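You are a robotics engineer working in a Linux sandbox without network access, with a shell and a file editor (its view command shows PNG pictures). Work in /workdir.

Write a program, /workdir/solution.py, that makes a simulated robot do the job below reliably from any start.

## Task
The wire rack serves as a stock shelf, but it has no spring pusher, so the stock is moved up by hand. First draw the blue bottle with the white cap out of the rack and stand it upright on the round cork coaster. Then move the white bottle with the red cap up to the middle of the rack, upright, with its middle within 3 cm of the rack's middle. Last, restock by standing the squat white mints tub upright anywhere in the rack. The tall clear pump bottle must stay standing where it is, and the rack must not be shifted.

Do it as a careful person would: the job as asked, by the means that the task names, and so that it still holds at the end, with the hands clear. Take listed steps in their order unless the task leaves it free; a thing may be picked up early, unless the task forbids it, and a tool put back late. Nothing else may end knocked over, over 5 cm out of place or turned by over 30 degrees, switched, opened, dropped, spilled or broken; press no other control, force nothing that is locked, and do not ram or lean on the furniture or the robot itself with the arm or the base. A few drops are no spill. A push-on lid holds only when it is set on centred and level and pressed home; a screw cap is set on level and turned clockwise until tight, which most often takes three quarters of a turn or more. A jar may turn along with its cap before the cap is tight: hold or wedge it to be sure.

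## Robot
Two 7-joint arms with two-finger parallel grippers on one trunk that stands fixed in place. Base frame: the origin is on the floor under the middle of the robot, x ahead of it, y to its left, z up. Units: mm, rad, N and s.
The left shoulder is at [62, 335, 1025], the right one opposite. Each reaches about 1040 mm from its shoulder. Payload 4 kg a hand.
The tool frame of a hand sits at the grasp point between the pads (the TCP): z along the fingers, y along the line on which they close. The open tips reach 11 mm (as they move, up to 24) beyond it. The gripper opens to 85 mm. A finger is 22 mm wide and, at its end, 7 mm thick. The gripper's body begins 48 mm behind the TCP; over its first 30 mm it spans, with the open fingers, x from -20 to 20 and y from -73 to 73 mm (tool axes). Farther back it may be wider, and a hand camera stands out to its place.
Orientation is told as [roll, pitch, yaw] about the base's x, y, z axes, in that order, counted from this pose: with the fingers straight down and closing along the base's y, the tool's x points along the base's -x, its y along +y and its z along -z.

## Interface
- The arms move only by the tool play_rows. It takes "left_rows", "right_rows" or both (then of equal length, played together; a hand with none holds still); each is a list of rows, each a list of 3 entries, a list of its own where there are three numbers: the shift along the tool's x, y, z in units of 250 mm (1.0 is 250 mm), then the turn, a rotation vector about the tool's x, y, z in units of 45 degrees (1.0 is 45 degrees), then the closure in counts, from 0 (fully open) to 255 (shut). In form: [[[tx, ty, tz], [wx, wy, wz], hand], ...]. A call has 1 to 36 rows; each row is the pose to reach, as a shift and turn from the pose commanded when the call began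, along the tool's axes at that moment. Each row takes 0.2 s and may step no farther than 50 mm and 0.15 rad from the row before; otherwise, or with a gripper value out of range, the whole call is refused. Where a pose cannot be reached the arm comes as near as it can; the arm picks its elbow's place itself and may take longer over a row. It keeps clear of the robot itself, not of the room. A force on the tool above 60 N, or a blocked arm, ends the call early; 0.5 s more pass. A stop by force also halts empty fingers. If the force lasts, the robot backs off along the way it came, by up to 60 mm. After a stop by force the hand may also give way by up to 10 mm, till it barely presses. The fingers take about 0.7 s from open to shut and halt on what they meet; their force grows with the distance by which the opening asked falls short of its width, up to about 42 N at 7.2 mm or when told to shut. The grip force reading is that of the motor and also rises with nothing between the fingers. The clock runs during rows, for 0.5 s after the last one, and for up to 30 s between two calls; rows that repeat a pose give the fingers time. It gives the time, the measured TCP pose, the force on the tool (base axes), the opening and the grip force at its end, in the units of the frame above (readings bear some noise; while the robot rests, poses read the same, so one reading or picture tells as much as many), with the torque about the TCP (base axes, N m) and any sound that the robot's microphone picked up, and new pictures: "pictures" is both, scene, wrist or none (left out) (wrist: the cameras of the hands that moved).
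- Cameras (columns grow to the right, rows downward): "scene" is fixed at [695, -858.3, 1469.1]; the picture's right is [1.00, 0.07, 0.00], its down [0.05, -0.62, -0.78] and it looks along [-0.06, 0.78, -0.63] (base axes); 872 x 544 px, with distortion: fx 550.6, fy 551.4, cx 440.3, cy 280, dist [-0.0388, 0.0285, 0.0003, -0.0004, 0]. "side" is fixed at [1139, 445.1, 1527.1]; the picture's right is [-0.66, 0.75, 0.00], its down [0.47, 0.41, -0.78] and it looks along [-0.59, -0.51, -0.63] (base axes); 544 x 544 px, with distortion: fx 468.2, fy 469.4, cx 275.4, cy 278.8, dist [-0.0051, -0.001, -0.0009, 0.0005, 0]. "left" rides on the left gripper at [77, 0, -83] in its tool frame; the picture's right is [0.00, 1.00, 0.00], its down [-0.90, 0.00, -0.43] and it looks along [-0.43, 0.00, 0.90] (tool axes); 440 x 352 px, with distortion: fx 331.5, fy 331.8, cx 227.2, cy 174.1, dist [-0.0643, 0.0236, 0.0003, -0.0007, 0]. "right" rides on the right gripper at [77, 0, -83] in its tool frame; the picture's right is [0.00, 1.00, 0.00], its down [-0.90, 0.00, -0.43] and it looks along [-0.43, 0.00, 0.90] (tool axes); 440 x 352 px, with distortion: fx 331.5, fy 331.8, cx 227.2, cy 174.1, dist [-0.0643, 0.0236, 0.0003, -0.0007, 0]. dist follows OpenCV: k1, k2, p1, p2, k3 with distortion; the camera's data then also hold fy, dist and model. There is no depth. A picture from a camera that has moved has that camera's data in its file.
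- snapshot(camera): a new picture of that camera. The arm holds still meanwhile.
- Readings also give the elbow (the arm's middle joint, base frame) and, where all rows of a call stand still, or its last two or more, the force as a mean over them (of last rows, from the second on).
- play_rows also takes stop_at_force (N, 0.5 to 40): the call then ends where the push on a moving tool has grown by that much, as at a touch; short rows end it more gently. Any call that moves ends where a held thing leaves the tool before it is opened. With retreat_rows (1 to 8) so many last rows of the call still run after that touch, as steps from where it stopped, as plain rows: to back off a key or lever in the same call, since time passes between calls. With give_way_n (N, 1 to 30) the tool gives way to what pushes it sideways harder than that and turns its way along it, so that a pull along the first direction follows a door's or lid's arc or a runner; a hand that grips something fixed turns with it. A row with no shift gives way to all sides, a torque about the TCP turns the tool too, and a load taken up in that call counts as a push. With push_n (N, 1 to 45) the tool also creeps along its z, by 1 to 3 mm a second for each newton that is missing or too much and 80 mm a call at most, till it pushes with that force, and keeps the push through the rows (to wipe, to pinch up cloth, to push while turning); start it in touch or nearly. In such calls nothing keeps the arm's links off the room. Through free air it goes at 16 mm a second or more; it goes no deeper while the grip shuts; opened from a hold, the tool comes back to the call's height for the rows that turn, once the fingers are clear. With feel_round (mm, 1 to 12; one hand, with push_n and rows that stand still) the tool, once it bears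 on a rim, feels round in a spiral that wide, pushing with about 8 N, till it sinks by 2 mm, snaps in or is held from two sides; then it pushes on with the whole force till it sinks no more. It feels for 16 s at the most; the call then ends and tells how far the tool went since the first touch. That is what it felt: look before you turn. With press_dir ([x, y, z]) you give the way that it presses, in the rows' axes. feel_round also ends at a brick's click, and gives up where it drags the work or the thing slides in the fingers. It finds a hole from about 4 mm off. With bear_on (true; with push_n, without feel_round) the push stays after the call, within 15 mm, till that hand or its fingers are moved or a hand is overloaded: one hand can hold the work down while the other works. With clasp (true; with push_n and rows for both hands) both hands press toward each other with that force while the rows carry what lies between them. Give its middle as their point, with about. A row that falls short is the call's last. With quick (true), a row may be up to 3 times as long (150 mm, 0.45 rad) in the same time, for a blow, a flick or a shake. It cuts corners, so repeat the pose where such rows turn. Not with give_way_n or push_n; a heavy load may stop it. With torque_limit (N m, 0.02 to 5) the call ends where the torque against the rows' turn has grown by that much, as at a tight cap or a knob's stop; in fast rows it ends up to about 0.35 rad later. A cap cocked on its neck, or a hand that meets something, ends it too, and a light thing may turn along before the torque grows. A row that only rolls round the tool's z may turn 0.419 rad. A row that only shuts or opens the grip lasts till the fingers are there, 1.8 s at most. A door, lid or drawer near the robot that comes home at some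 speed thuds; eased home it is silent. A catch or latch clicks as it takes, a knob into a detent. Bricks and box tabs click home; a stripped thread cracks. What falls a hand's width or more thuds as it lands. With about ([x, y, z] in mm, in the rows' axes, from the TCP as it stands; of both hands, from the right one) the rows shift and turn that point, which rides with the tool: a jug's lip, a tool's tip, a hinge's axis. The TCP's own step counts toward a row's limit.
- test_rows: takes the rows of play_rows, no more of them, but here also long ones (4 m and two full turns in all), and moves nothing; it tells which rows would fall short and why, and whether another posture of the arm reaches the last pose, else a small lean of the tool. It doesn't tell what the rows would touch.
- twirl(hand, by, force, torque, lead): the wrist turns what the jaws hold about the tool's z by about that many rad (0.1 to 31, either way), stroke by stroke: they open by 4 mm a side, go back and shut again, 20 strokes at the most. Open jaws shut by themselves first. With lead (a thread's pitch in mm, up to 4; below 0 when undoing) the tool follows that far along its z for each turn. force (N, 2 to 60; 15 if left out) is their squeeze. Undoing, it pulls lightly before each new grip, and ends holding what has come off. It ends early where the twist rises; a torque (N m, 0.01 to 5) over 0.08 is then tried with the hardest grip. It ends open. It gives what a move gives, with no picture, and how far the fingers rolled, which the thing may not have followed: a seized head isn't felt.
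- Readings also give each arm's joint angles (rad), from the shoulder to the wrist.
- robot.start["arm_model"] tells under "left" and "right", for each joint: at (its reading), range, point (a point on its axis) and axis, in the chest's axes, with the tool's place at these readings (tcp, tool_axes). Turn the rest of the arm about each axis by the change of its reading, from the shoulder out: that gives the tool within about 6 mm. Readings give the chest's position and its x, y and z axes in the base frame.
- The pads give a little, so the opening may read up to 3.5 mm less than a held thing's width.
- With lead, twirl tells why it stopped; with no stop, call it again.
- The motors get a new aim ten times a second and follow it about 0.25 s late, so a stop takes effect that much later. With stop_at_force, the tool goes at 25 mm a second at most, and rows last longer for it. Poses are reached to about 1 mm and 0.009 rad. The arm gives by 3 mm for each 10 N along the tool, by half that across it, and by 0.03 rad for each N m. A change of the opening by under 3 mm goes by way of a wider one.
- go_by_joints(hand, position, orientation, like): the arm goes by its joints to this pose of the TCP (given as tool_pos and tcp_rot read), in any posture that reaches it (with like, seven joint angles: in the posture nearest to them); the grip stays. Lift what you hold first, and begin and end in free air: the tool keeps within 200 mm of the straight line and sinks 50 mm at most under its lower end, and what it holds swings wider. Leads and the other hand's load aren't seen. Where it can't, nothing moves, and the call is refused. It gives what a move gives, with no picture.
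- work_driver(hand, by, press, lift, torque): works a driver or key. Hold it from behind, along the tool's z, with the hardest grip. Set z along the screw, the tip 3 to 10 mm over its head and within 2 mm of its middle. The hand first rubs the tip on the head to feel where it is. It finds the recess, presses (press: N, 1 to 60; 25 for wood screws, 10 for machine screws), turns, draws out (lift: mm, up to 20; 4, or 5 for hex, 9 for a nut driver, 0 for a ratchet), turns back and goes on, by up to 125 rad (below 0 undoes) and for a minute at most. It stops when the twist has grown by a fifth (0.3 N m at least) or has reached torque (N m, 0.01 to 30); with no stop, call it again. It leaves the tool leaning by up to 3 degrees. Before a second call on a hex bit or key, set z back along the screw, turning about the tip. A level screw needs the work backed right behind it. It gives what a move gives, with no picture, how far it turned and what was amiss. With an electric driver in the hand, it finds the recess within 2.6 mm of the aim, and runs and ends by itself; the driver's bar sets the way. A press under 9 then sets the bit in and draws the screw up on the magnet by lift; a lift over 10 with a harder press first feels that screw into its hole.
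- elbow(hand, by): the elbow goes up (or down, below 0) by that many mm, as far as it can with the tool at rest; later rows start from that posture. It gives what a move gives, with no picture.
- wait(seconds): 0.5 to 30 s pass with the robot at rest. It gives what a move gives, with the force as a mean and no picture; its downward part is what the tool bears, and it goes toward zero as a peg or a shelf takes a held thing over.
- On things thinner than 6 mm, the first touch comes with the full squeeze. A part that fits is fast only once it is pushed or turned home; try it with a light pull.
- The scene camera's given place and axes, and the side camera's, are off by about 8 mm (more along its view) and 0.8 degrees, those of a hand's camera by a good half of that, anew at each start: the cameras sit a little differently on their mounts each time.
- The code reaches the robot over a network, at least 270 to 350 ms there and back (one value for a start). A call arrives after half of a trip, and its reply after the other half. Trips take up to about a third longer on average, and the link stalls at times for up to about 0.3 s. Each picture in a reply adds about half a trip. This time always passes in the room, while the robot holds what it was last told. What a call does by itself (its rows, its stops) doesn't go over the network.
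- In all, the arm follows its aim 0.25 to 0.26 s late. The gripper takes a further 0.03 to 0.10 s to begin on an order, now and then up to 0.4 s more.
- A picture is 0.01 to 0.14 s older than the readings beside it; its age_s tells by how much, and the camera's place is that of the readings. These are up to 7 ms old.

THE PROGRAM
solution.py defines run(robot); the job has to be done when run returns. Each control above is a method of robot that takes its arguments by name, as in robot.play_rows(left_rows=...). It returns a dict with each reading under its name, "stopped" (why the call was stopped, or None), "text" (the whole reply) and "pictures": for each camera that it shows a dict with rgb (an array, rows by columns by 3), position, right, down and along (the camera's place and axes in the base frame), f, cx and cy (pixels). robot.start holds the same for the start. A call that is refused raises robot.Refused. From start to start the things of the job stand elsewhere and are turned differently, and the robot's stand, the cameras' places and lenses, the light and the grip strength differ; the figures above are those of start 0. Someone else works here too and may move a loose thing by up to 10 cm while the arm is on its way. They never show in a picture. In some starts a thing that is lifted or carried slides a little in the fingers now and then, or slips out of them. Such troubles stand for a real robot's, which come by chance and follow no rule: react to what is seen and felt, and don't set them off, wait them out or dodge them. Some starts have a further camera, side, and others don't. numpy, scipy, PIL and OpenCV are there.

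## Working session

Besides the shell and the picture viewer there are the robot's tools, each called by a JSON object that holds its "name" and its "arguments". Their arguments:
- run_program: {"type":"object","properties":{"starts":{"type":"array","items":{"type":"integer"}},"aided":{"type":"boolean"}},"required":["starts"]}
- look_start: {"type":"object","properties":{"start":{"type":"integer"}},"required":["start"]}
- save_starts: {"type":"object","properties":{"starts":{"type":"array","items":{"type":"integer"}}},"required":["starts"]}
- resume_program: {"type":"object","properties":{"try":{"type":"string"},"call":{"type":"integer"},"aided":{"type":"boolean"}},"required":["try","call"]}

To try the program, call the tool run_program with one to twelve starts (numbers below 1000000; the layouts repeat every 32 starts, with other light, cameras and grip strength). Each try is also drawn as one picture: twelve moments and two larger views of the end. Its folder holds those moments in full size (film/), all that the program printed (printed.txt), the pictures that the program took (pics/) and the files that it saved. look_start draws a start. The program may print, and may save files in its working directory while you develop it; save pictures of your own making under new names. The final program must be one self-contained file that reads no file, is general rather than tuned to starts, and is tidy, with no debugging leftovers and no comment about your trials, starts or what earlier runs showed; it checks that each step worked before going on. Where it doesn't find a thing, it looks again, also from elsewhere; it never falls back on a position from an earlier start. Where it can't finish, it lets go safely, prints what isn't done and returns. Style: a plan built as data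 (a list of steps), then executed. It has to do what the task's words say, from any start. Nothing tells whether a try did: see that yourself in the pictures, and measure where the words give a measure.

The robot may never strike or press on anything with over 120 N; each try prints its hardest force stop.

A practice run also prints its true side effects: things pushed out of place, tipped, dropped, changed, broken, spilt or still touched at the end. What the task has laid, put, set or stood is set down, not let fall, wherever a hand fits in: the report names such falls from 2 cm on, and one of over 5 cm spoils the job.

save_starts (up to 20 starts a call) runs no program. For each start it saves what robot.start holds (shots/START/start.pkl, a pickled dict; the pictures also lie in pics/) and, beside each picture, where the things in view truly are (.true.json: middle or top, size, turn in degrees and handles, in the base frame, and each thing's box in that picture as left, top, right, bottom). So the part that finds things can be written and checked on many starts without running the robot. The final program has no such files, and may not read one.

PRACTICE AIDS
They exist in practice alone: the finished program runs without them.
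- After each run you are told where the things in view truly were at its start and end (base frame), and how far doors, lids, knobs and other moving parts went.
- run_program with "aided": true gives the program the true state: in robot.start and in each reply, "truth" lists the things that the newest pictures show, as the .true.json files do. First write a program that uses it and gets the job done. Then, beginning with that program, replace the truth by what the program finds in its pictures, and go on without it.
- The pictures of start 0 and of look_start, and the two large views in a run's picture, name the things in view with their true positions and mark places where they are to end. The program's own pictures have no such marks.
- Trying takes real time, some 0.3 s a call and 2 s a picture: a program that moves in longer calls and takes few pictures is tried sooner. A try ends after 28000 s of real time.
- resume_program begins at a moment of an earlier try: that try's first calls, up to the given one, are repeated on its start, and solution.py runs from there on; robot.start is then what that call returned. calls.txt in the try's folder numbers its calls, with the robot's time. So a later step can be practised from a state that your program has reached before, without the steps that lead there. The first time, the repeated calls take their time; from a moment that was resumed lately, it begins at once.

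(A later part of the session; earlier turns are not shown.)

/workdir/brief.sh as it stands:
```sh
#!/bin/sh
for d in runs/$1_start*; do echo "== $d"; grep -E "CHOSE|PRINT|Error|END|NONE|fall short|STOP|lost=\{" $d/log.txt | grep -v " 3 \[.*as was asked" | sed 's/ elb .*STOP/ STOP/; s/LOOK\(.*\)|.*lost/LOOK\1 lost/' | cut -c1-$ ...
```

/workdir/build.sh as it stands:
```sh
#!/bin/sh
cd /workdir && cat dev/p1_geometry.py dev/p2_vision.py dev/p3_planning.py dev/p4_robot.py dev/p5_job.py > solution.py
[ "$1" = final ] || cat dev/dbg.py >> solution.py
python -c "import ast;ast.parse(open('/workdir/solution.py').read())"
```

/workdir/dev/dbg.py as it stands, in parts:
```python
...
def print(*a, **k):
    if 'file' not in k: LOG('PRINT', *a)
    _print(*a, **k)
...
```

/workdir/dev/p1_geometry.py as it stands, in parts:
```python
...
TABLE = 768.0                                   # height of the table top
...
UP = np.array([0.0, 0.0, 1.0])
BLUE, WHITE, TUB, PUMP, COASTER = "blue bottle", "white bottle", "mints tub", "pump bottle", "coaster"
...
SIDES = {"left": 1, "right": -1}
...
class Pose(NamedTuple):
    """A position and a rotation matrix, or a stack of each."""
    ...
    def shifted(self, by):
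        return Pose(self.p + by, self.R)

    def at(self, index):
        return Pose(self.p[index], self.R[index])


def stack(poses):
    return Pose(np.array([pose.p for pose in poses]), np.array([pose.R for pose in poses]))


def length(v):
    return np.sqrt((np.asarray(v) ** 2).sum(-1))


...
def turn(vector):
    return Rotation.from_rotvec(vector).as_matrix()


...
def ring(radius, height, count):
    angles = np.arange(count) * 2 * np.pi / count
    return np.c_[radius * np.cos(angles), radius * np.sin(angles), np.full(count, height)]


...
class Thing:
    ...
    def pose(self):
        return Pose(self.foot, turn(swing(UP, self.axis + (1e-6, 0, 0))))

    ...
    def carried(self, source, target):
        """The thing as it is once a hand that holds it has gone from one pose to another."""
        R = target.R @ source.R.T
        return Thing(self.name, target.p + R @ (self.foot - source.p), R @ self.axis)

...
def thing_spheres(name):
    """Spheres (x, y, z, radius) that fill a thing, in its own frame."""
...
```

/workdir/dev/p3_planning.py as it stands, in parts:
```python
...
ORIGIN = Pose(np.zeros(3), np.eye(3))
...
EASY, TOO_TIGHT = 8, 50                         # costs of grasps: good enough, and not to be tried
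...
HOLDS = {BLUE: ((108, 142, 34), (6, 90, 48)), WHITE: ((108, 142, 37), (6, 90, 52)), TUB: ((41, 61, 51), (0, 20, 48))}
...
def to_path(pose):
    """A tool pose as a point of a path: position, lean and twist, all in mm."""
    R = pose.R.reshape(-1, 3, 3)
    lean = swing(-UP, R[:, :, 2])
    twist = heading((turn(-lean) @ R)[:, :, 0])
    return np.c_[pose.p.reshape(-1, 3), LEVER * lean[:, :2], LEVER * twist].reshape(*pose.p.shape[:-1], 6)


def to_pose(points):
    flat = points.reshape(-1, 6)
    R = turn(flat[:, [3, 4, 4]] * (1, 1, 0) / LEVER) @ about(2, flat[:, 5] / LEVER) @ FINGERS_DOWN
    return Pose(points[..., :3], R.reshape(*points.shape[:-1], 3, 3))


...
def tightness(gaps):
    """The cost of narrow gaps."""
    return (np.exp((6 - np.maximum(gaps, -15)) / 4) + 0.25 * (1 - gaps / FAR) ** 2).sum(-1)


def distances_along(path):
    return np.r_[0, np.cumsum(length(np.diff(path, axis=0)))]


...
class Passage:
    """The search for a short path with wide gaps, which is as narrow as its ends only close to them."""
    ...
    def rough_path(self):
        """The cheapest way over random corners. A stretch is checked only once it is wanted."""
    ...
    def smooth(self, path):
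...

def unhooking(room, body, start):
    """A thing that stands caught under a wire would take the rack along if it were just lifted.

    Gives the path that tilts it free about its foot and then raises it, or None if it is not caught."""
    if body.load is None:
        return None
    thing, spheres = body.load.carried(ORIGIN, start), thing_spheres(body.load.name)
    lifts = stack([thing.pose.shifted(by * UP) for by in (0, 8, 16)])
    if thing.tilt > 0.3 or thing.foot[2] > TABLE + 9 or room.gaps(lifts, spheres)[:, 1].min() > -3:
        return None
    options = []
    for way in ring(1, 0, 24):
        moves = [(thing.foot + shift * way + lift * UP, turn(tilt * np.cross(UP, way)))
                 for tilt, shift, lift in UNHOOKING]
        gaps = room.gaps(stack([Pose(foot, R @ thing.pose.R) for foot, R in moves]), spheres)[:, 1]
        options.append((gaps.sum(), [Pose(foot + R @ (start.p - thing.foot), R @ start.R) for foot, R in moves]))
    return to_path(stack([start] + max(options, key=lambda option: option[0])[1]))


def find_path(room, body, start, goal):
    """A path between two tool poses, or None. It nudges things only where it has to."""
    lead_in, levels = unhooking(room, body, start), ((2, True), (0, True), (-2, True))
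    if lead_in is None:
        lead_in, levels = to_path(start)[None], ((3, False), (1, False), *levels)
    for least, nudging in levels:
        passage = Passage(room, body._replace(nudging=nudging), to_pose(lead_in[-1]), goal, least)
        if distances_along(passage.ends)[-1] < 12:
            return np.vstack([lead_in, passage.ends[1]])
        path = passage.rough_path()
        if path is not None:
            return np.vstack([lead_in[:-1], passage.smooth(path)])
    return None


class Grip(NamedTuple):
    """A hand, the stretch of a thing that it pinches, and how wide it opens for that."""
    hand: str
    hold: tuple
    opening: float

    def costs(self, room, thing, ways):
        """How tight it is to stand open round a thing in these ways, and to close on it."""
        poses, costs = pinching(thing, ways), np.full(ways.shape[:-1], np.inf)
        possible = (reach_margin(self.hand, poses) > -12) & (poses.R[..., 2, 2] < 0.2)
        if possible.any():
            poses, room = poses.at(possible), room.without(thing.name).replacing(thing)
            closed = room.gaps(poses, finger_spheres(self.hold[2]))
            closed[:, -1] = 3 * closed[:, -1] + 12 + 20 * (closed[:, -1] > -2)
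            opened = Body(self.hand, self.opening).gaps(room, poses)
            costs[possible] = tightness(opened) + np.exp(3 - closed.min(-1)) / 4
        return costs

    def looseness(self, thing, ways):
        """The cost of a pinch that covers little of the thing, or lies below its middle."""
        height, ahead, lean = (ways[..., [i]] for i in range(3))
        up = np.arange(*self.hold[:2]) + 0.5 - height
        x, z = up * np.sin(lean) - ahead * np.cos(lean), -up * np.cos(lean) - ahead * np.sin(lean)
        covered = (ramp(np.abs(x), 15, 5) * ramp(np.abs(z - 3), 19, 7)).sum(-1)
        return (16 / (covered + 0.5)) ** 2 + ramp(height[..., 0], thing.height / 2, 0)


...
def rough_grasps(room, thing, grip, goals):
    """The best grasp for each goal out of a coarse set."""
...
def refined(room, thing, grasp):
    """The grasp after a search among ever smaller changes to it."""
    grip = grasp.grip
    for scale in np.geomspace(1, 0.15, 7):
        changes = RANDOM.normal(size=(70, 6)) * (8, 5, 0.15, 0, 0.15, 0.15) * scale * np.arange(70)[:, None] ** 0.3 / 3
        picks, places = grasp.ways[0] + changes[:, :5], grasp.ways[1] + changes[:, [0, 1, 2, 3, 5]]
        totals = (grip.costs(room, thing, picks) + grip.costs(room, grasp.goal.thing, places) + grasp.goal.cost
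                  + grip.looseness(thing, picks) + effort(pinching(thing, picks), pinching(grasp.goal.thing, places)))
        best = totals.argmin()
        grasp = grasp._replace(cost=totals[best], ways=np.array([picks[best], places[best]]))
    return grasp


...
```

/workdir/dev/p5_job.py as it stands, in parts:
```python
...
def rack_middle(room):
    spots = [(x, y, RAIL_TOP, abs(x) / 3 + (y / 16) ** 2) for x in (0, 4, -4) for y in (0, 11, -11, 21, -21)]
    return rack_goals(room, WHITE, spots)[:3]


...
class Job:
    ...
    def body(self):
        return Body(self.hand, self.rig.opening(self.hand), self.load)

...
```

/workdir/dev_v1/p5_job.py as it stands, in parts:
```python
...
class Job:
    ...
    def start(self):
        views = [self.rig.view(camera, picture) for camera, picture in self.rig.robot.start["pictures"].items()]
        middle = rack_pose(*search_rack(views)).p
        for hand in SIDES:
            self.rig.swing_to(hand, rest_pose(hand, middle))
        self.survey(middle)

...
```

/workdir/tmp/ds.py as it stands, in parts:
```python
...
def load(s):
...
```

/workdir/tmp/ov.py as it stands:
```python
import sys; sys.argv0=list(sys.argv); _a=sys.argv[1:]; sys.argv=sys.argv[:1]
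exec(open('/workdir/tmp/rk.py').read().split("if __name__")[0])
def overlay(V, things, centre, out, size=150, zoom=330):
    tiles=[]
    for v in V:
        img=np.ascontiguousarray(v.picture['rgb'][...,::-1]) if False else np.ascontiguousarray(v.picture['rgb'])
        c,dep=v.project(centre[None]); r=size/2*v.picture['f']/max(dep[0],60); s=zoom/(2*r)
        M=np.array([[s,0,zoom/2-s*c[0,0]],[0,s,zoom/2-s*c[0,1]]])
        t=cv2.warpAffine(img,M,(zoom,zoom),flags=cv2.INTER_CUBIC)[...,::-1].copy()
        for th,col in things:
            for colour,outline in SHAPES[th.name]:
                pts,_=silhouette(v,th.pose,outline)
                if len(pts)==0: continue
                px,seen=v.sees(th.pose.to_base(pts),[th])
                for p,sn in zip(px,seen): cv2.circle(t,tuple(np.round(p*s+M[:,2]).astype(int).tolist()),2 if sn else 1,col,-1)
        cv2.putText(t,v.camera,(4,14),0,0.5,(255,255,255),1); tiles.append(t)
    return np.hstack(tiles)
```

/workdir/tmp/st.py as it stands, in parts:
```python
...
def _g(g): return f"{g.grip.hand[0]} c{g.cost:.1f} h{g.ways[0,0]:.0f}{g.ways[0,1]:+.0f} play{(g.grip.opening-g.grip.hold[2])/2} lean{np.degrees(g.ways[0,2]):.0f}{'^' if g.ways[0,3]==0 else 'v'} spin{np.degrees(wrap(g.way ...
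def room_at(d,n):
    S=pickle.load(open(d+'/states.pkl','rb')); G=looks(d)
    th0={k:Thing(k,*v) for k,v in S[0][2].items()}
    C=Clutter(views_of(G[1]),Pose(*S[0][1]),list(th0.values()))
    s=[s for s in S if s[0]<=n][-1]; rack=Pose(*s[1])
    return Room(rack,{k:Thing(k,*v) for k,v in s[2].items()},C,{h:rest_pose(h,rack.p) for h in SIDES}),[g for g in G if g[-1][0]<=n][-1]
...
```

```bash
cd /workdir && python - <<'E'
import glob,re
tot=0
for f in sorted(glob.glob('runs/0[01]*_start*/log.txt')):
    run=int(f[5:8]); s=int(re.search(r'start(\d+)',f)[1])
    if run<9: continue
    for l in open(f):
        m=re.search(r'path L(\d+) c(\S+) top(\d+) min(\S+) \S+ ends (\S+) (\S+)',l)
        if m:
            tot+=1
            mn,a,b=map(float,m.group(4,5,6))
            if mn<0.5 and mn<min(a,b)-1.6 and s%32 not in (0,11,17,26): print(f[5:-8],s%32,l.strip()[:110])
        if 'path NONE' in l: print(f[5:-8],s%32,l.strip()[:110])
print(tot)
E
```

```text
015_start167 7 [117 280s cpu148]   path NONE 25.9s ends -2.1 13.5
015_start167 7 [117 280s cpu165]   path NONE 16.7s ends 60.0 -6.4
015_start167 7 [117 280s cpu183]   path NONE 17.7s ends 60.0 -6.3
015_start167 7 [117 280s cpu206]   path NONE 23.2s ends 60.0 -5.7
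015_start167 7 [134 348s cpu263]   path NONE 30.4s ends -2.1 13.7
015_start167 7 [134 348s cpu297]   path NONE 32.3s ends -2.1 13.7
015_start167 7 [134 348s cpu316]   path NONE 18.2s ends 60.0 -6.2
015_start167 7 [134 348s cpu333]   path NONE 17.1s ends 60.0 -6.1
015_start167 7 [134 348s cpu352]   path NONE 18.9s ends 60.0 -7.1
015_start167 7 [134 348s cpu370]   path NONE 18.2s ends 60.0 -6.5
015_start167 7 [151 415s cpu423]   path NONE 28.2s ends -2.1 14.0
015_start167 7 [151 415s cpu455]   path NONE 29.7s ends -2.0 13.8
015_start167 7 [151 415s cpu472]   path NONE 17.3s ends 60.0 -6.0
015_start167 7 [151 415s cpu491]   path NONE 19.1s ends 60.0 -6.1
015_start167 7 [151 415s cpu510]   path NONE 18.6s ends 60.0 -6.2
015_start167 7 [151 415s cpu529]   path NONE 19.4s ends 60.0 -6.0
015_start167 7 [151 415s cpu547]   path NONE 17.8s ends 60.0 -6.0
015_start167 7 [151 415s cpu567]   path NONE 19.7s ends 60.0 -6.5
015_start167 7 [168 482s cpu612]   path NONE 21.7s ends 60.0 -6.1
015_start167 7 [168 482s cpu633]   path NONE 21.1s ends 60.0 -6.2
015_start167 7 [168 482s cpu649]   path NONE 15.5s ends 60.0 -6.2
015_start167 7 [168 482s cpu664]   path NONE 15.1s ends 60.0 -5.8
015_start167 7 [185 550s cpu715]   path NONE 27.2s ends -2.1 13.5
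015_start167 7 [185 550s cpu752]   path NONE 36.1s ends -2.1 13.7
015_start167 7 [185 550s cpu777]   path NONE 24.2s ends 60.0 -6.1
015_start167 7 [185 550s cpu799]   path NONE 22.2s ends 60.0 -5.9
015_start167 7 [185 550s cpu818]   path NONE 19.8s ends 60.0 -6.6
015_start167 7 [202 617s cpu872]   path NONE 28.1s ends -2.0 13.6
015_start167 7 [202 617s cpu905]   path NONE 31.8s ends -2.1 13.5
015_start167 7 [202 617s cpu922]   path NONE 17.0s ends 60.0 -6.3
015_start167 7 [202 617s cpu937]   path NONE 14.9s ends 60.0 -6.0
015_start167 7 [202 617s cpu957]   path NONE 19.9s ends 60.0 -6.2
015_start167 7 [202 617s cpu975]   path NONE 17.9s ends 60.0 -6.8
015_start167 7 [219 684s cpu1031]   path NONE 30.7s ends -2.0 13.5
015_start167 7 [219 684s cpu1065]   path NONE 31.9s ends -2.1 13.5
015_start167 7 [219 684s cpu1082]   path NONE 17.1s ends 60.0 -5.8
015_start167 7 [219 684s cpu1099]   path NONE 17.0s ends 60.0 -6.3
015_start167 7 [236 751s cpu1155]   path NONE 32.7s ends -2.1 13.7
015_start167 7 [236 751s cpu1194]   path NONE 37.5s ends -2.1 13.7
015_start167 7 [236 751s cpu1215]   path NONE 20.9s ends 60.0 -6.4
015_start167 7 [236 751s cpu1234]   path NONE 18.7s ends 60.0 -6.2
015_start167 7 [253 819s cpu1281]   path NONE 27.4s ends -2.1 13.6
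015_start167 7 [253 819s cpu1319]   path NONE 35.6s ends -2.1 13.5
015_start167 7 [253 819s cpu1334]   path NONE 15.4s ends 60.0 -6.9
015_start167 7 [253 819s cpu1352]   path NONE 18.2s ends 60.0 -6.4
015_start167 7 [253 819s cpu1371]   path NONE 18.4s ends 60.0 -5.9
015_start167 7 [270 886s cpu1429]   path NONE 31.1s ends -2.1 13.5
015_start167 7 [270 886s cpu1457]   path NONE 25.9s ends -2.1 12.3
015_start167 7 [270 886s cpu1473]   path NONE 16.5s ends 60.0 -6.1
015_start167 7 [270 886s cpu1489]   path NONE 15.4s ends 60.0 -6.2
015_start167 7 [270 886s cpu1504]   path NONE 15.8s ends 60.0 -6.4
015_start167 7 [270 886s cpu1519]   path NONE 14.6s ends 60.0 -5.5
015_start167 7 [270 886s cpu1538]   path NONE 18.6s ends 60.0 -6.5
015_start167 7 [287 953s cpu1584]   path NONE 26.6s ends -2.0 13.6
015_start167 7 [287 953s cpu1605]   path NONE 19.2s ends -2.1 8.2
015_start167 7 [287 953s cpu1615]   path NONE 10.4s ends 60.0 -6.1
015_start167 7 [287 953s cpu1625]   path NONE 10.2s ends 60.0 -6.5
015_start167 7 [287 953s cpu1636]   path NONE 10.9s ends 60.0 -5.8
1211
```

```bash
cd /workdir && ./brief.sh 015 160 12 | sed -n '/start167/,$p'; cat dev/faults.py | head -40; cat tmp/F.py; grep -n "nudging\|UNHOOKING" dev/*.py | grep -v dev_v
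```

```text
== runs/015_start167
[18 46s cpu36] CHOSE blue bottle l c2.0 h131-3 play9.0 lean35^ spin[-21.4 -22. ] goal[834.1 309.2 774. ] 12.9s
[49 127s cpu60] CHOSE white bottle l c1.8 h128-0 play9.0 lean43^ spin[-5.7 -4.9] goal[822.4 115.  778. ] 9.3s
[79 191s cpu85] CHOSE mints tub r c3.5 h55-2 play9.0 lean29^ spin[10.6 22.8] goal[820.3  32.9 778. ] 10.6s
[89 227s cpu91] PRINT FAKE drop at [ 767.2 -185.5  911. ]
[91 230s cpu91] PRINT Trouble: the mints tub has slipped out of the fingers
[94 230s cpu92] LOOK 1.5s R[822.4 114.9]-1.5/0.75 bl0.77/3.5 wh0.92/1.9 pu0.8/3.6 co0.6/1.3  lost={'mints tub'}
[100 241s cpu94] LOOK 1.5s R[822.4 114.9]-1.5/0.72 bl0.69/2.8 wh0.9/1.4 pu0.82/2.8 co0.62/1.4  lost={'mints tub'}
[117 280s cpu148]   path NONE 25.9s ends -2.1 13.5
[117 280s cpu165]   path NONE 16.7s ends 60.0 -6.4
[117 280s cpu183]   path NONE 17.7s ends 60.0 -6.3
[117 280s cpu206]   path NONE 23.2s ends 60.0 -5.7
[117 280s cpu206] PRINT Trouble: there is no way to move the mints tub as things are seen to stand

# ===== development only: faked troubles =====
import os as _os, re as _re
_m = _re.search(r'start(\d+)', _os.getcwd()); _START = int(_m[1]) if _m else -1
_F = dict(FAULTS.get(_START, {})); LOG('FAULTS', _os.getcwd(), _F)
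_init = Rig.__init__
def _rig_init(self, robot):
    if _F.get('noside'): robot.start = {**robot.start, 'pictures': {k: v for k, v in robot.start['pictures'].items() if k != 'side'}}
    _init(self, robot)
Rig.__init__ = _rig_init
_travel = Job.travel
def _faulty_travel(self, path):
    name = self.load and self.load.name
    if name and ('drop', name) in _F and distances_along(path)[-1] > 30:
        frac = _F.pop(('drop', name)); _travel(self, cut_short(path, distances_along(path)[-1] * (1 - frac)))
        LOG('PRINT FAKE drop at', self.rig.pose(self.hand).p)
        self.rig.set_opening(self.hand, self.grip.opening); self.rig.set_opening(self.hand, 0); self.check_hold()
        raise Stopped('fake')
    _travel(self, path)
    if name and ('slide', name) in _F:
        by, angle = _F.pop(('slide', name)); hand = self.rig.pose(self.hand); t = self.load.carried(ORIGIN, hand)
        self.load = t.carried(hand, Pose(hand.p + by * UP, hand.R @ about(1, angle))).carried(hand, ORIGIN); LOG('PRINT FAKE slide', name)
Job.travel = _faulty_travel
_work = Job.work_at
def _faulty_work(self, step):
    for name in (step.thing, *step.needs):
        if ('moved', name) in _F:
            t = self.room.things[name]; self.room = self.room.replacing(replace(t, foot=t.foot + _F.pop(('moved', name)))); LOG('PRINT FAKE moved', name)
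    if ('flip', step.thing) in _F:
        _F.pop(('flip', step.thing)); self.room = self.room.replacing(self.room.things[step.thing].reversed())
    _work(self, step)
Job.work_at = _faulty_work
if _F.get('never'):
    ROUNDS = 2
    def stands_as(a, b): return False
if _F.get('upside'):
    _exec = Job.execute
    def _faulty_exec(self, plan):
        spot = []
        def goals(room):

FAULTS = {
 225: {'upside': 1},
 236: {('moved', BLUE): (20, -70, 0), ('moved', WHITE): (-30, -60, 0), ('moved', TUB): (-60, -60, 0)},
}
dev/p3_planning.py:14:UNHOOKING = ((0.1, 0, 3), (0.1, 0, 8), (0.1, 3, 14), (0.1, 7, 24))      # tilt, shift and lift of a caught thing
dev/p3_planning.py:98:    nudging: bool = False                       # it may rock a loose thing a little, to keep off the rack
dev/p3_planning.py:107:        for part in gaps if self.nudging else ():
dev/p3_planning.py:234:                 for tilt, shift, lift in UNHOOKING]
dev/p3_planning.py:245:    for least, nudging in levels:
dev/p3_planning.py:246:        passage = Passage(room, body._replace(nudging=nudging), to_pose(lead_in[-1]), goal, least)
```

```bash
cd /workdir && python - <<'E'
def sub(path, old, new):
    s=open(path).read(); assert s.count(old)==1,(path,old,s.count(old)); open(path,'w').write(s.replace(old,new))
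P3='dev/p3_planning.py'
s=open(P3).read()
a=s.index('def unhooking'); b=s.index('class Grip(')
s=s[:a]+'''def unhooking(room, body, start):
    """A thing that stands caught under a wire would take the rack along if it were just lifted.

    Gives the path that tips it on its foot and draws it out along its axis, or None if it is not caught.
    That path may rock a loose neighbour a little, to keep off the rack."""
    if body.load is None:
        return None
    thing = body.load.carried(ORIGIN, start)
    lifted = stack([thing.pose.shifted(by * UP) for by in (0, 8, 16)])
    if thing.tilt > 0.3 or thing.foot[2] > TABLE + 9 or room.gaps(lifted, thing_spheres(thing.name))[:, 1].min() > -3:
        return None
    shares, drawn = np.r_[0, 0.33, 0.67, np.ones(8)], np.r_[0, 0, 0, np.arange(8) * 12]
    tips = np.vstack([ring(tilt, 0, 36) for tilt in np.arange(0.08, 0.4, 0.04)])[:, None] * shares[:, None]
    R = turn(tips.reshape(-1, 3)).reshape(*tips.shape, 3)
    feet = thing.foot + thing.radius * length(tips)[..., None] * UP + drawn[:, None] * (R @ thing.axis)
    poses = Pose(feet + R @ (start.p - thing.foot), R @ start.R)
    costs = tightness(body.gaps(room, poses, nudge=NUDGE)).sum(-1)
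    return to_path(poses.at(costs.argmin()))


def find_path(room, body, start, goal):
    """A path between two tool poses, or None. It is narrow only where it has to be."""
    lead_in = unhooking(room, body, start)
    if lead_in is None:
        lead_in = to_path(start)[None]
    for least in (3, 1, -1):
        passage = Passage(room, body, to_pose(lead_in[-1]), goal, least)
        if distances_along(passage.ends)[-1] < 12:
            return np.vstack([lead_in, passage.ends[1]])
        path = passage.rough_path()
        if path is not None:
            return np.vstack([lead_in[:-1], passage.smooth(path)])
    return None


'''+s[b:]
open(P3,'w').write(s)
sub(P3,'''UNHOOKING = ((0.1, 0, 3), (0.1, 0, 8), (0.1, 3, 14), (0.1, 7, 24))      # tilt, shift and lift of a caught thing
''','''NUDGE = 5                                       # how far a loose thing may be rocked to free a caught one
''')
sub(P3,'''    nudging: bool = False                       # it may rock a loose thing a little, to keep off the rack

    def gaps(self, room, poses):
''','''
    def gaps(self, room, poses, nudge=0):
''')
sub(P3,'''        for part in gaps if self.nudging else ():
            part[..., 3:] = np.maximum(part[..., 3:], 6.5 + part[..., 3:] / 3)
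''','''        for part in gaps:
            part[..., 3:] += nudge
''')
E
time python tmp/jam.py 018_start384 018_start320 018_start337 018_start331 018_start346
```

```text
018_start384 white [127.6 -86.3   0.1] [-5.5  1.5 99.8] pump [ 62.  -76.9   0. ] [ 0. 35. -0.]
  r c8.1 h148+2 play9.0 lean22^ spin[ -8.9 -48.1] goal[ 766.9 -155.1  778. ]
  r c10.9 h147+1 play4.0 lean21^ spin[ -2.8 -48.3] goal[ 766.6 -166.1  778. ]
  r c11.8 h148+3 play9.0 lean22^ spin[-17.1 -57.2] goal[ 767.1 -144.1  778. ]
  hand-pump [ 2  1  1  0  1  4  6  6  4  3  6  8 12 16 19 24 30 36 42 45 48 52]
  load-pump [1 1 0 0 0 0 0 0 0 1 2 2 2 2 2 2 2 2 2 2 2 5]
  load-rack [1 1 1 1 0 0 0 0 0 0 0 0 0 0 0 0 0 0 1 2 1 3]
  hand-rack [18 20 22 23 25 26 28 29 30 27 26 29 33 38 38 38 58 60 60 60 60 60]
  lift      [ 0  1  1  2  2  2  2  2  2  1  3 11 19 26 34 41 49 56 64 72 79 83]
018_start320 white [128.  -85.4  -0. ] [-5.7  1.  99.8] pump [ 62.  -76.8   0. ] [ 0. 35. -0.]
  r c8.3 h148+2 play9.0 lean22^ spin[-10.8 -49.9] goal[ 766.7 -156.2  778. ]
  r c9.5 h149+3 play9.0 lean23^ spin[-15.1 -46.4] goal[ 766.5 -167.2  778. ]
  r c10.2 h147+2 play4.0 lean21^ spin[ -4.2 -48.1] goal[ 766.7 -156.2  778. ]
  hand-pump [ 1  0  0  0  0  2  6  7  5  4  6  9 12 16 19 24 29 35 40 45 48 51]
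  load-pump [2 1 0 0 0 0 0 0 1 1 2 2 2 2 2 2 2 2 2 2 2 4]
  load-rack [1 2 1 1 1 1 1 1 1 0 0 0 0 0 0 0 0 0 1 1 1 2]
  hand-rack [18 19 21 23 24 26 27 29 30 26 25 27 31 37 38 38 38 60 60 60 60 60]
  lift      [ 0  1  1  2  2  2  2  2  1  1  2 10 17 25 32 40 47 55 62 70 77 81]
018_start337 white [129.5 -84.    0.8] [-7.2 -0.  99.7] pump [ 61.8 -76.6   0. ] [ 0. 35. -0.]
  r c21.3 h145+6 play9.0 lean28^ spin[ -8.5 -12.7] goal[ 816.9 -203.8  778. ]
  r c24.0 h144+6 play4.0 lean28^ spin[-9.  -4.1] goal[ 816.9 -203.8  778. ]
  r c26.1 h135+9 play9.0 lean29^ spin[ -7.1 -29.5] goal[ 817.2 -192.8  778. ]
  hand-pump [-4 -4 -6 -7 -4 -1  4  2  0 -1  1  4  8 12 16 21 25 30 36 43 50 55]
  load-pump [2 2 1 1 0 0 0 1 1 2 2 2 2 2 2 2 2 2 2 2 2 2]
  load-rack [ 1  2  3  2  2  2  2  1  0  0  0 -1 -1 -1 -1 -1  0  0  0  1  1  1]
  hand-rack [14 16 18 20 22 23 24 26 27 27 24 24 28 32 36 39 39 40 41 60 60 60]
  lift      [ 0  1  1  2  2  2  2  2  1  0  0  2  9 17 24 32 39 46 54 61 68 76]
018_start331 white [128.6 -84.8   0.5] [-6.3  0.5 99.8] pump [ 57.2 -70.    0. ] [12.  32.9 -0. ]
  r c8.3 h150-0 play9.0 lean23^ spin[-27.5 -47.6] goal[ 767.5 -205.2  778. ]
  r c8.9 h149+0 play9.0 lean23^ spin[-28.3 -33.3] goal[ 767.3 -216.2  778. ]
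  r c9.3 h149+1 play9.0 lean24^ spin[-28.2 -51.1] goal[ 767.8 -194.2  778. ]
  hand-pump [ 2  2  2  3  3  3  5  7 11 12 12 13 16 19 23 26 30 34 39 45 50 54]
  load-pump [8 6 6 6 5 5 4 4 4 4 5 5 5 5 5 5 5 5 5 6 6 6]
  load-rack [1 2 2 1 1 1 1 1 1 1 1 1 3 3 3 3 4 3 3 4 6 7]
  hand-rack [19 21 23 25 27 29 30 31 27 23 19 16 20 25 31 38 39 39 59 60 60 60]
  lift      [ 0  0  1  1  2  1  1  1  1  0 -1 -1  7 14 21 29 36 43 51 58 65 73]
018_start346 white [128.8 -84.8   1. ] [-6.3  0.6 99.8] pump [ 57.5 -70.2   0. ] [ 6.1 34.5 -0. ]
  r c6.0 h146+0 play9.0 lean20^ spin[5.6 3. ] goal[ 766.9 -180.2  778. ]
  r c6.5 h148+0 play9.0 lean21^ spin[ 3.  -7.6] goal[ 766.4 -202.2  778. ]
  r c6.9 h149-2 play9.0 lean21^ spin[-13.2  -6.5] goal[ 766.7 -191.2  778. ]
  hand-pump [ 4  2  2  3  1 -4 -8 -8 -8 -5  1  4  7 10 14 16 20 26 32 39 42 44]
  load-pump [8 6 6 6 5 4 4 4 4 4 4 5 5 5 5 5 5 5 5 5 6 5]
  load-rack [1 2 2 2 2 2 1 1 1 1 1 1 2 2 3 3 3 4 4 4 5 6]
  hand-rack [19 20 21 23 26 28 31 34 31 27 24 21 23 27 32 38 41 41 42 60 60 60]
  lift      [ 0  0  1  1  2  2  1  1  1  0 -1 -1  7 14 22 29 36 44 51 59 66 73]
real	0m59.803s
user	0m58.973s
sys	0m0.581s
```

```bash
cd /workdir && python - <<'E'
def sub(path, old, new):
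    s=open(path).read(); assert s.count(old)==1,(path,old,s.count(old)); open(path,'w').write(s.replace(old,new))
P3='dev/p3_planning.py'
sub(P3,"np.r_[0, 0.33, 0.67, np.ones(8)], np.r_[0, 0, 0, np.arange(8) * 12]","np.array([(0, 0.33, 0.67, 1, 1, 1, 1), (0, 0, 0, 0, 7, 14, 21)])")
E
time python tmp/jam.py 018_start384 018_start320 018_start337 018_start331 018_start346 | grep -v "^  r c"
```

```text
018_start384 white [127.6 -86.3   0.1] [-5.5  1.5 99.8] pump [ 62.  -76.9   0. ] [ 0. 35. -0.]
  hand-pump [ 2  2  1  0  1  3  6  6  4  6  8 11 13 16 19 22 26 30 36 41 43 47]
  load-pump [1 1 0 0 0 0 0 0 0 1 1 1 1 2 2 4 6 6 7 8 8 9]
  load-rack [1 1 1 0 0 0 0 0 0 0 0 0 0 1 1 4 4 4 4 5 5 5]
  hand-rack [18 20 22 23 25 27 28 29 30 30 33 37 38 38 38 38 58 60 60 60 60 60]
  lift      [ 0  1  1  2  2  2  2  2  2  5 13 20 26 30 34 40 47 55 62 69 75 82]
018_start320 white [128.  -85.4  -0. ] [-5.7  1.  99.8] pump [ 62.  -76.8   0. ] [ 0. 35. -0.]
  hand-pump [ 2  2  1  0  1  3  7  7  5  7  9 11 14 15 18 22 27 32 38 44 47 50]
  load-pump [ 2  1  0  0  0  0  0  0  1  1  1  1  1  1  2  2  4  6  8  8  9 10]
  load-rack [0 2 1 1 1 1 1 0 1 0 0 0 0 1 2 3 4 4 4 4 5 5]
  hand-rack [18 20 22 24 25 27 28 29 30 29 32 37 38 38 38 38 58 60 60 60 60 60]
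  lift      [ 0  1  1  2  2  2  2  2  1  5 12 20 25 30 35 40 47 55 62 69 76 83]
018_start337 white [129.5 -84.    0.8] [-7.2 -0.  99.7] pump [ 61.8 -76.6   0. ] [ 0. 35. -0.]
  hand-pump [-4 -4 -6 -6 -5 -1  4  2  0  0  5  9 10 13 16 20 25 31 37 44 50 55]
  load-pump [ 2  2  1  1  0  0  0  1  1  1  1  1  1  1  1  2  4  6  7  8 10 12]
  load-rack [1 2 2 2 2 2 2 1 0 0 0 0 0 1 1 1 2 4 4 4 5 6]
  hand-rack [13 15 17 19 21 22 24 25 26 31 35 39 38 38 38 38 38 39 60 60 60 60]
  lift      [ 0  1  1  2  2  2  2  1  1  6 14 21 27 33 39 45 50 57 65 72 79 86]
018_start331 white [128.6 -84.8   0.5] [-6.3  0.5 99.8] pump [ 57.2 -70.    0. ] [12.  32.9 -0. ]
  hand-pump [ 3  2  0 -1  0  2  4  2 -1 -2 -1  2  5  9 12 15 19 23 28 33 40 46]
  load-pump [ 8  6  6  6  5  5  4  4  4  4  5  5  5  5  5  4  4  5  6  7  8 10]
  load-rack [1 2 2 2 2 1 1 1 1 1 1 2 3 3 3 4 5 5 6 6 7 7]
  hand-rack [20 22 24 26 28 29 31 30 26 23 19 15 18 22 27 32 38 38 52 59 60 60]
  lift      [ 0  0  1  1  1  1  1  1  0  0 -1 -2  6 13 20 25 32 38 45 52 59 67]
018_start346 white [128.8 -84.8   1. ] [-6.3  0.6 99.8] pump [ 57.5 -70.2   0. ] [ 6.1 34.5 -0. ]
  hand-pump [ 4  4  4  4  3 -2 -4 -4 -2  2  5  9 11 14 17 22 28 33 38 41 43 45]
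  load-pump [ 8  7  7  7  7  7  7  8  8  8  8  8  6  5  5  6  6  8  8  9 10 10]
  load-rack [1 2 2 2 2 2 1 1 0 0 0 0 2 4 5 5 7 8 8 8 9 9]
  hand-rack [16 17 19 21 22 25 27 30 32 34 37 38 38 38 39 39 58 60 60 60 60 60]
  lift      [ 0  1  1  2  2  2  2  2  2  5 12 20 25 31 37 43 49 57 64 71 79 86]
real	1m18.144s
user	1m17.561s
sys	0m0.559s
```

```bash
cd /workdir && for s in 384 320 337; do grep -E "^\[53.*grasps" runs/018_start$s/log.txt | cut -c1-120; done
cat > tmp/gs.py <<'E'
exec(open('/workdir/tmp/st.py').read())
np.set_printoptions(linewidth=200,suppress=True,precision=1)
for d in _a:
    room,_=room_at('runs/'+d,53); th=room.things[WHITE]; goals=rack_middle(room)
    t=time.time()
    grips = [Grip(hand, hold, hold[2] + 2 * play) for hand in SIDES for hold in HOLDS[th.name] for play in (9, 4)]
    rough = sorted([g for grip in grips for g in rough_grasps(room, th, grip, goals) if np.isfinite(g.cost)],key=lambda g:g.cost)
    print(d,len(rough),time.time()-t)
    for g in rough[:14]:
        t=time.time(); r=refined(room,th,g); r2=refined(room,th,r); r3=refined(room,th,r2)
        print('  ',_g(g)[:50].ljust(50),'->',_g(r)[:46].ljust(46),round(r2.cost,1),round(r3.cost,1),round((time.time()-t)/3,1))
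E
python tmp/gs.py 018_start384 018_start337
```

```text
[53 138s cpu47]   grasps [23.4 24.5 27.6 27.9 28.7 46.3 46.5 46.8 66.8 67.1] 5.7s
[53 138s cpu54]   grasps [1.8 1.8 1.9 2.  2.  2.3 2.3 2.3 2.4 2.4] 6.9s
[53 138s cpu60]   grasps [ 28.9  29.5  30.4  30.6  33.6  35.9  53.7  75.8 120.8 669.6] 6.4s
[53 138s cpu64]   grasps [  256.6   258.1   452.4   526.4  3655.4  3811.3  6659.1  9196.8 10416.4 40779.6] 3.6s
[53 139s cpu52]   grasps [20.9 22.7 23.2 27.2 27.4 28.4 40.  47.  65.2 69.9] 5.4s
[53 139s cpu58]   grasps [1.8 1.9 1.9 2.  2.  2.3 2.3 2.3 2.4 2.4] 6.0s
[53 139s cpu64]   grasps [ 28.8  29.2  30.9  31.7  32.3  32.3  33.7  53.3 119.7 146.2] 5.7s
[53 139s cpu68]   grasps [ 254.8  339.4  430.7  469.2  937.8  977.  3760.3 5730.2 6514.2 9219.2] 3.9s
[53 135s cpu52]   grasps [ 22.2  24.3  24.4  25.5  26.5  29.4 102.  103.6 113.1 400.5] 5.8s
[53 135s cpu57]   grasps [1.8 1.9 2.  2.  2.1 2.3 2.3 2.4 2.4 2.5] 5.5s
[53 135s cpu63]   grasps [ 28.9  35.   35.9  36.6 113.8 284.6 421.7 423.8 443.1 969.4] 5.3s
[53 135s cpu66]   grasps [    365.4     561.8    1049.7    1064.8    1435.9    3713.2  260224.4 5245765.2] 3.2s
018_start384 36 1.4756762981414795
   r c3418.0 h142+0 play4.0 lean30^ spin[-45. -45.] g -> r c26.2 h153+4 play4.0 lean23^ spin[-24.7 -44. 10.2 10.1 0.3
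   r c3418.3 h142+0 play4.0 lean30v spin[-45. -45.] g -> r c46.9 h140+9 play4.0 lean31v spin[-41.5 -35. 27.2 26.9 0.3
   r c3418.5 h142+0 play4.0 lean30^ spin[-45. -45.] g -> r c11.1 h148+2 play4.0 lean22^ spin[ -8.9 -48. 11.1 11.1 0.3
   r c3418.5 h142+0 play4.0 lean30^ spin[-45. -45.] g -> r c17.2 h148+4 play4.0 lean23^ spin[-21.5 -55. 11.1 10.9 0.3
   r c3418.8 h142+0 play4.0 lean30v spin[-45. -45.] g -> r c27.5 h139+9 play4.0 lean25v spin[-28.9 -52. 27.0 27.0 0.3
   r c3418.8 h142+0 play4.0 lean30v spin[-45. -45.] g -> r c27.4 h136+10 play4.0 lean25v spin[-28.9 -45 27.4 27.4 0.3
   r c3423.6 h142+0 play9.0 lean30^ spin[-45. -45.] g -> r c11.1 h148+4 play9.0 lean23^ spin[-19.4 -49. 7.7 7.5 0.3
   r c3423.9 h142+0 play9.0 lean30v spin[-45. -45.] g -> r c23.8 h137+10 play9.0 lean25v spin[-29.2 -37 23.8 23.8 0.4
   r c3424.1 h142+0 play9.0 lean30^ spin[-45. -45.] g -> r c67.3 h143+8 play9.0 lean34^ spin[-41.1 -33. 67.3 67.3 0.4
   r c3424.1 h142+0 play9.0 lean30^ spin[-45. -45.] g -> r c8.6 h148+2 play9.0 lean22^ spin[ -8.8 -43.4 8.2 8.2 0.3
   r c3424.4 h142+0 play9.0 lean30v spin[-45. -45.] g -> r c26.2 h149+6 play9.0 lean25v spin[-29.1 -39. 26.1 25.7 0.4
   r c3424.4 h142+0 play9.0 lean30v spin[-45. -45.] g -> r c24.9 h140+10 play9.0 lean25v spin[-28.8 -41 24.3 24.3 0.3
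   l c58064.6 h142+0 play4.0 lean60^ spin[-45. -45.]  -> l c1073.7 h188+23 play4.0 lean70^ spin[-47.2 - 1029.3 1024.4 0.4
   l c58065.0 h142+0 play4.0 lean60^ spin[-45. -45.]  -> l c1085.5 h183+24 play4.0 lean70^ spin[-47.7 - 1028.3 1024.8 0.3
018_start337 24 1.0967304706573486
   r c9190.7 h123+0 play9.0 lean30^ spin[-15. -15.] g -> r c26.6 h134+8 play9.0 lean28^ spin[ -6.5 -10. 25.1 25.0 0.3
   r c9191.1 h123+0 play9.0 lean30^ spin[-15. -15.] g -> r c26.1 h134+8 play9.0 lean28^ spin[ -3.  -26. 25.7 25.7 0.4
   r c9191.2 h123+0 play9.0 lean30^ spin[-15. -15.] g -> r c30.0 h139+8 play9.0 lean29^ spin[-8.1 -6.7] 25.7 25.7 0.4
   r c9195.2 h123+0 play4.0 lean30^ spin[-15. -15.] g -> r c29.3 h136+10 play4.0 lean29^ spin[ -8.4 -14 29.0 27.9 0.4
   r c9195.6 h123+0 play4.0 lean30^ spin[-15. -15.] g -> r c30.1 h136+10 play4.0 lean29^ spin[ -9.8 -22 29.9 29.0 0.4
   r c9195.7 h123+0 play4.0 lean30^ spin[-15. -15.] g -> r c24.8 h145+7 play4.0 lean29^ spin[ -8.6 -28. 24.8 24.8 0.5
   r c40890.2 h142+0 play9.0 lean30v spin[-30. -30.]  -> r c201.2 h139+11 play9.0 lean34v spin[-31.8 -2 103.0 100.9 0.4
   r c40890.6 h142+0 play9.0 lean30v spin[-30. -30.]  -> r c103.5 h135+12 play9.0 lean32v spin[-29.6 -3 101.9 101.9 0.4
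   r c40890.8 h142+0 play9.0 lean30v spin[-30. -30.]  -> r c259.7 h145+11 play9.0 lean39v spin[-39.7 -3 245.5 107.2 0.4
   r c40892.8 h142+0 play4.0 lean30v spin[-30. -30.]  -> r c104.9 h137+13 play4.0 lean34v spin[-30.5 -2 104.9 103.1 0.3
   r c40893.3 h142+0 play4.0 lean30v spin[-30. -30.]  -> r c111.9 h136+12 play4.0 lean33v spin[-30.3 -2 104.5 104.5 0.3
   r c40893.4 h142+0 play4.0 lean30v spin[-30. -30.]  -> r c312.1 h144+7 play4.0 lean38v spin[-33.8 -28 106.9 106.9 0.2
   r c1820409.6 h90+0 play4.0 lean30^ spin[-15. -15.] -> r c233.3 h99+4 play4.0 lean26^ spin[-8.6  3. ] 231.6 231.6 0.3
   r c1820410.0 h90+0 play4.0 lean30^ spin[-15. -15.] -> r c231.8 h98+4 play4.0 lean26^ spin[-8.8  6.3] 231.8 231.8 0.3
```

```bash
cd /workdir && python - <<'E'
def sub(path, old, new):
    s=open(path).read(); assert s.count(old)==1,(path,old,s.count(old)); open(path,'w').write(s.replace(old,new))
P3='dev/p3_planning.py'
sub(P3,'''    """The grasp after a search among ever smaller changes to it."""
    grip = grasp.grip
''','''    """The grasp after a search among ever smaller changes to it. For a tight one that is repeated while it pays."""
    grip, first_cost = grasp.grip, grasp.cost
''')
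sub(P3,'''ways=np.array([picks[best], places[best]]))
    return grasp
''','''ways=np.array([picks[best], places[best]]))
    return refined(room, thing, grasp) if EASY < grasp.cost < min(0.9 * first_cost, 10 * TOO_TIGHT) else grasp
''')
E
./build.sh
```

```text
(no output)
```

{"name": "run_program", "arguments": {"starts": [416,448,363,378,369,401], "aided": true}}

```text
start 416: the program ran to its end; ended at 314 s after 124 calls; force stops 0; side effects: none; picture: runs/019_start416/film.png
truly, at the start (base frame, mm): hand lotion bottle middle [702.0, -214.0, 825.0], turned -90.0 degrees; coaster top [633.0, 227.0, 774.0], turned 82.0 degrees; lens cleaner bottle middle [890.0, -242.0, 827.0], turned -91.0 degrees; wire rack top [767.0, -156.0, 778.0], turned -90.0 degrees; mints tub middle [720.0, -449.0, 794.0], turned -90.0 degrees; hand gel bottle middle [827.0, -233.0, 848.0], turned -92.0 degrees; hand lotion cap middle [702.0, -214.0, 892.0], turned -90.0 degrees; mints cap middle [720.0, -449.0, 820.0], turned -90.0 degrees; gel pump middle [827.0, -226.0, 961.0], slid to -0.0 (shut 0.0, open 14.0); coaster middle [633.0, 227.0, 771.0], turned 82.0 degrees; gel pump collar middle [827.0, -233.0, 860.0], turned -92.0 degrees; wire rack middle [767.0, -156.0, 823.0], turned -91.0 degrees
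truly, at the end (base frame, mm): hand lotion bottle middle [632.0, 226.0, 831.0], turned -91.0 degrees; coaster top [633.0, 227.0, 774.0], turned 82.0 degrees; lens cleaner bottle middle [767.0, -155.0, 836.0], turned -112.0 degrees; wire rack top [767.0, -156.0, 778.0], turned -90.0 degrees; mints tub middle [769.0, -59.0, 804.0], turned -87.0 degrees; hand gel bottle middle [827.0, -233.0, 848.0], turned -92.0 degrees; hand lotion cap middle [632.0, 226.0, 898.0], turned -91.0 degrees; gel pump middle [827.0, -226.0, 961.0], slid to -0.0 (shut 0.0, open 14.0); gel pump collar middle [827.0, -233.0, 860.0], turned -92.0 degrees
truly, parts that move: gel pump slides from 0 (shut) to 14 (open) mm: -0 at the start, -0 to -0 on the way, -0 at the end

start 448: the program ran to its end; ended at 312 s after 124 calls; force stops 0; side effects: none; picture: runs/019_start448/film.png
truly, at the start (base frame, mm): hand lotion bottle middle [702.0, -214.0, 825.0], turned -90.0 degrees; coaster top [633.0, 227.0, 774.0], turned 82.0 degrees; lens cleaner bottle middle [890.0, -242.0, 827.0], turned -91.0 degrees; wire rack top [767.0, -155.0, 778.0], turned -90.0 degrees; mints tub middle [720.0, -449.0, 794.0], turned -90.0 degrees; hand gel bottle middle [827.0, -233.0, 848.0], turned -92.0 degrees; hand lotion cap middle [702.0, -214.0, 892.0], turned -90.0 degrees
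truly, at the end (base frame, mm): hand lotion bottle middle [631.0, 230.0, 831.0], turned -91.0 degrees; coaster top [633.0, 227.0, 774.0], turned 82.0 degrees; lens cleaner bottle middle [769.0, -155.0, 836.0], turned -112.0 degrees; wire rack top [768.0, -156.0, 778.0], turned -90.0 degrees; mints tub middle [771.0, -59.0, 804.0], turned -90.0 degrees; hand gel bottle middle [827.0, -233.0, 848.0], turned -92.0 degrees; hand lotion cap middle [631.0, 230.0, 898.0], turned -91.0 degrees; gel pump middle [827.0, -226.0, 961.0], slid to -0.0 (shut 0.0, open 14.0); gel pump collar middle [827.0, -233.0, 860.0], turned -92.0 degrees
truly, parts that move: gel pump slides from 0 (shut) to 14 (open) mm: -0 at the start, -0 to -0 on the way, -0 at the end

start 363: the program ran to its end; ended at 293 s after 124 calls; force stops 0; side effects: none; picture: runs/019_start363/film.png
truly, at the start (base frame, mm): hand lotion bottle middle [702.0, -263.0, 825.0], turned -90.0 degrees; coaster top [821.0, 212.0, 774.0], turned 27.0 degrees; lens cleaner bottle middle [890.0, -291.0, 827.0], turned -91.0 degrees; wire rack top [767.0, -205.0, 778.0], turned -90.0 degrees; mints tub middle [720.0, -498.0, 794.0], turned -90.0 degrees; hand gel bottle middle [822.0, -276.0, 848.0], turned -107.0 degrees; hand lotion cap middle [702.0, -263.0, 892.0], turned -90.0 degrees; gel pump middle [824.0, -268.0, 961.0], slid to -0.0 (shut 0.0, open 14.0); gel pump collar middle [822.0, -276.0, 860.0], turned -107.0 degrees; mints cap middle [720.0, -498.0, 820.0], turned -90.0 degrees
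truly, at the end (base frame, mm): hand lotion bottle middle [822.0, 212.0, 831.0], turned -91.0 degrees; coaster top [821.0, 212.0, 774.0], turned 27.0 degrees; lens cleaner bottle middle [767.0, -202.0, 836.0], turned -97.0 degrees; wire rack top [767.0, -204.0, 778.0], turned -90.0 degrees; mints tub middle [769.0, -108.0, 804.0], turned -90.0 degrees; hand gel bottle middle [822.0, -276.0, 848.0], turned -107.0 degrees; gel pump middle [824.0, -268.0, 961.0], slid to -0.0 (shut 0.0, open 14.0); gel pump collar middle [822.0, -276.0, 860.0], turned -107.0 degrees; lens cleaner cap middle [767.0, -202.0, 902.0], turned -97.0 degrees
truly, parts that move: gel pump slides from 0 (shut) to 14 (open) mm: -0 at the start, -0 to -0 on the way, -0 at the end; latch of network plug A turns from 0 (shut) to 4 (open) degrees: -0 at the start, -0 to -0 on the way, -0 at the end

start 378: the program ran to its end; ended at 305 s after 124 calls; force stops 0; side effects: none; picture: runs/019_start378/film.png
truly, at the start (base frame, mm): hand lotion bottle middle [702.0, -270.0, 825.0], turned -90.0 degrees; coaster top [641.0, 296.0, 774.0], turned -65.0 degrees; lens cleaner bottle middle [890.0, -278.0, 827.0], turned -91.0 degrees; wire rack top [767.0, -192.0, 778.0], turned -90.0 degrees; mints tub middle [720.0, -485.0, 794.0], turned -90.0 degrees; hand gel bottle middle [822.0, -263.0, 848.0], turned -107.0 degrees; hand lotion cap middle [702.0, -270.0, 892.0], turned -90.0 degrees; coaster middle [641.0, 296.0, 771.0], turned -65.0 degrees; wire rack middle [767.0, -192.0, 823.0], turned -91.0 degrees; gel pump middle [824.0, -255.0, 961.0], slid to -0.0 (shut 0.0, open 14.0)
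truly, at the end (base frame, mm): hand lotion bottle middle [641.0, 295.0, 831.0], turned -92.0 degrees; coaster top [641.0, 296.0, 774.0], turned -65.0 degrees; lens cleaner bottle middle [766.0, -192.0, 836.0], turned -132.0 degrees; wire rack top [767.0, -192.0, 778.0], turned -90.0 degrees; mints tub middle [770.0, -95.0, 804.0], turned -89.0 degrees; hand gel bottle middle [822.0, -263.0, 848.0], turned -107.0 degrees; hand lotion cap middle [641.0, 295.0, 898.0], turned -92.0 degrees; gel pump middle [824.0, -255.0, 961.0], slid to -0.0 (shut 0.0, open 14.0); gel pump collar middle [822.0, -263.0, 860.0], turned -107.0 degrees; lens cleaner cap middle [766.0, -192.0, 902.0], turned -132.0 degrees; coaster middle [641.0, 296.0, 771.0], turned -65.0 degrees
truly, parts that move: gel pump slides from 0 (shut) to 14 (open) mm: -0 at the start, -0 to -0 on the way, -0 at the end

start 369: the program ran to its end; ended at 309 s after 124 calls; force stops 0; side effects: none; picture: runs/019_start369/film.png
truly, at the start (base frame, mm): hand lotion bottle middle [752.0, -263.0, 825.0], turned -90.0 degrees; coaster top [781.0, 173.0, 774.0], turned 94.0 degrees; lens cleaner bottle middle [940.0, -291.0, 827.0], turned -91.0 degrees; wire rack top [817.0, -205.0, 778.0], turned -90.0 degrees; mints tub middle [770.0, -498.0, 794.0], turned -90.0 degrees; hand gel bottle middle [876.0, -283.0, 848.0], turned -96.0 degrees; hand lotion cap middle [752.0, -263.0, 892.0], turned -90.0 degrees; mints cap middle [770.0, -498.0, 820.0], turned -90.0 degrees; gel pump middle [877.0, -275.0, 961.0], slid to -0.0 (shut 0.0, open 14.0); gel pump collar middle [876.0, -283.0, 860.0], turned -96.0 degrees
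truly, at the end (base frame, mm): hand lotion bottle middle [781.0, 172.0, 831.0], turned -91.0 degrees; coaster top [781.0, 173.0, 774.0], turned 95.0 degrees; lens cleaner bottle middle [818.0, -204.0, 836.0], turned -98.0 degrees; wire rack top [817.0, -205.0, 778.0], turned -90.0 degrees; mints tub middle [819.0, -109.0, 804.0], turned -90.0 degrees; hand gel bottle middle [876.0, -282.0, 848.0], turned -96.0 degrees; gel pump middle [877.0, -275.0, 961.0], slid to -0.0 (shut 0.0, open 14.0); gel pump collar middle [876.0, -282.0, 860.0], turned -96.0 degrees
truly, parts that move: gel pump slides from 0 (shut) to 14 (open) mm: -0 at the start, -0 to -0 on the way, -0 at the end

start 401: the program ran to its end; ended at 319 s after 124 calls; force stops 0; side effects: none; picture: runs/019_start401/film.png
truly, at the start (base frame, mm): hand lotion bottle middle [752.0, -263.0, 825.0], turned -90.0 degrees; coaster top [781.0, 173.0, 774.0], turned 94.0 degrees; lens cleaner bottle middle [940.0, -291.0, 827.0], turned -91.0 degrees; wire rack top [817.0, -205.0, 778.0], turned -90.0 degrees; mints tub middle [770.0, -498.0, 794.0], turned -90.0 degrees; hand gel bottle middle [876.0, -283.0, 848.0], turned -96.0 degrees; hand lotion cap middle [752.0, -263.0, 892.0], turned -90.0 degrees
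truly, at the end (base frame, mm): hand lotion bottle middle [781.0, 173.0, 831.0], turned -91.0 degrees; coaster top [781.0, 173.0, 774.0], turned 94.0 degrees; lens cleaner bottle middle [819.0, -202.0, 836.0], turned -100.0 degrees; wire rack top [817.0, -205.0, 778.0], turned -90.0 degrees; mints tub middle [819.0, -109.0, 804.0], turned -83.0 degrees; hand gel bottle middle [876.0, -282.0, 848.0], turned -96.0 degrees; gel pump middle [877.0, -274.0, 961.0], slid to -0.0 (shut 0.0, open 14.0)
truly, parts that move: gel pump slides from 0 (shut) to 14 (open) mm: -0 at the start, -0 to -0 on the way, -0 at the end
```

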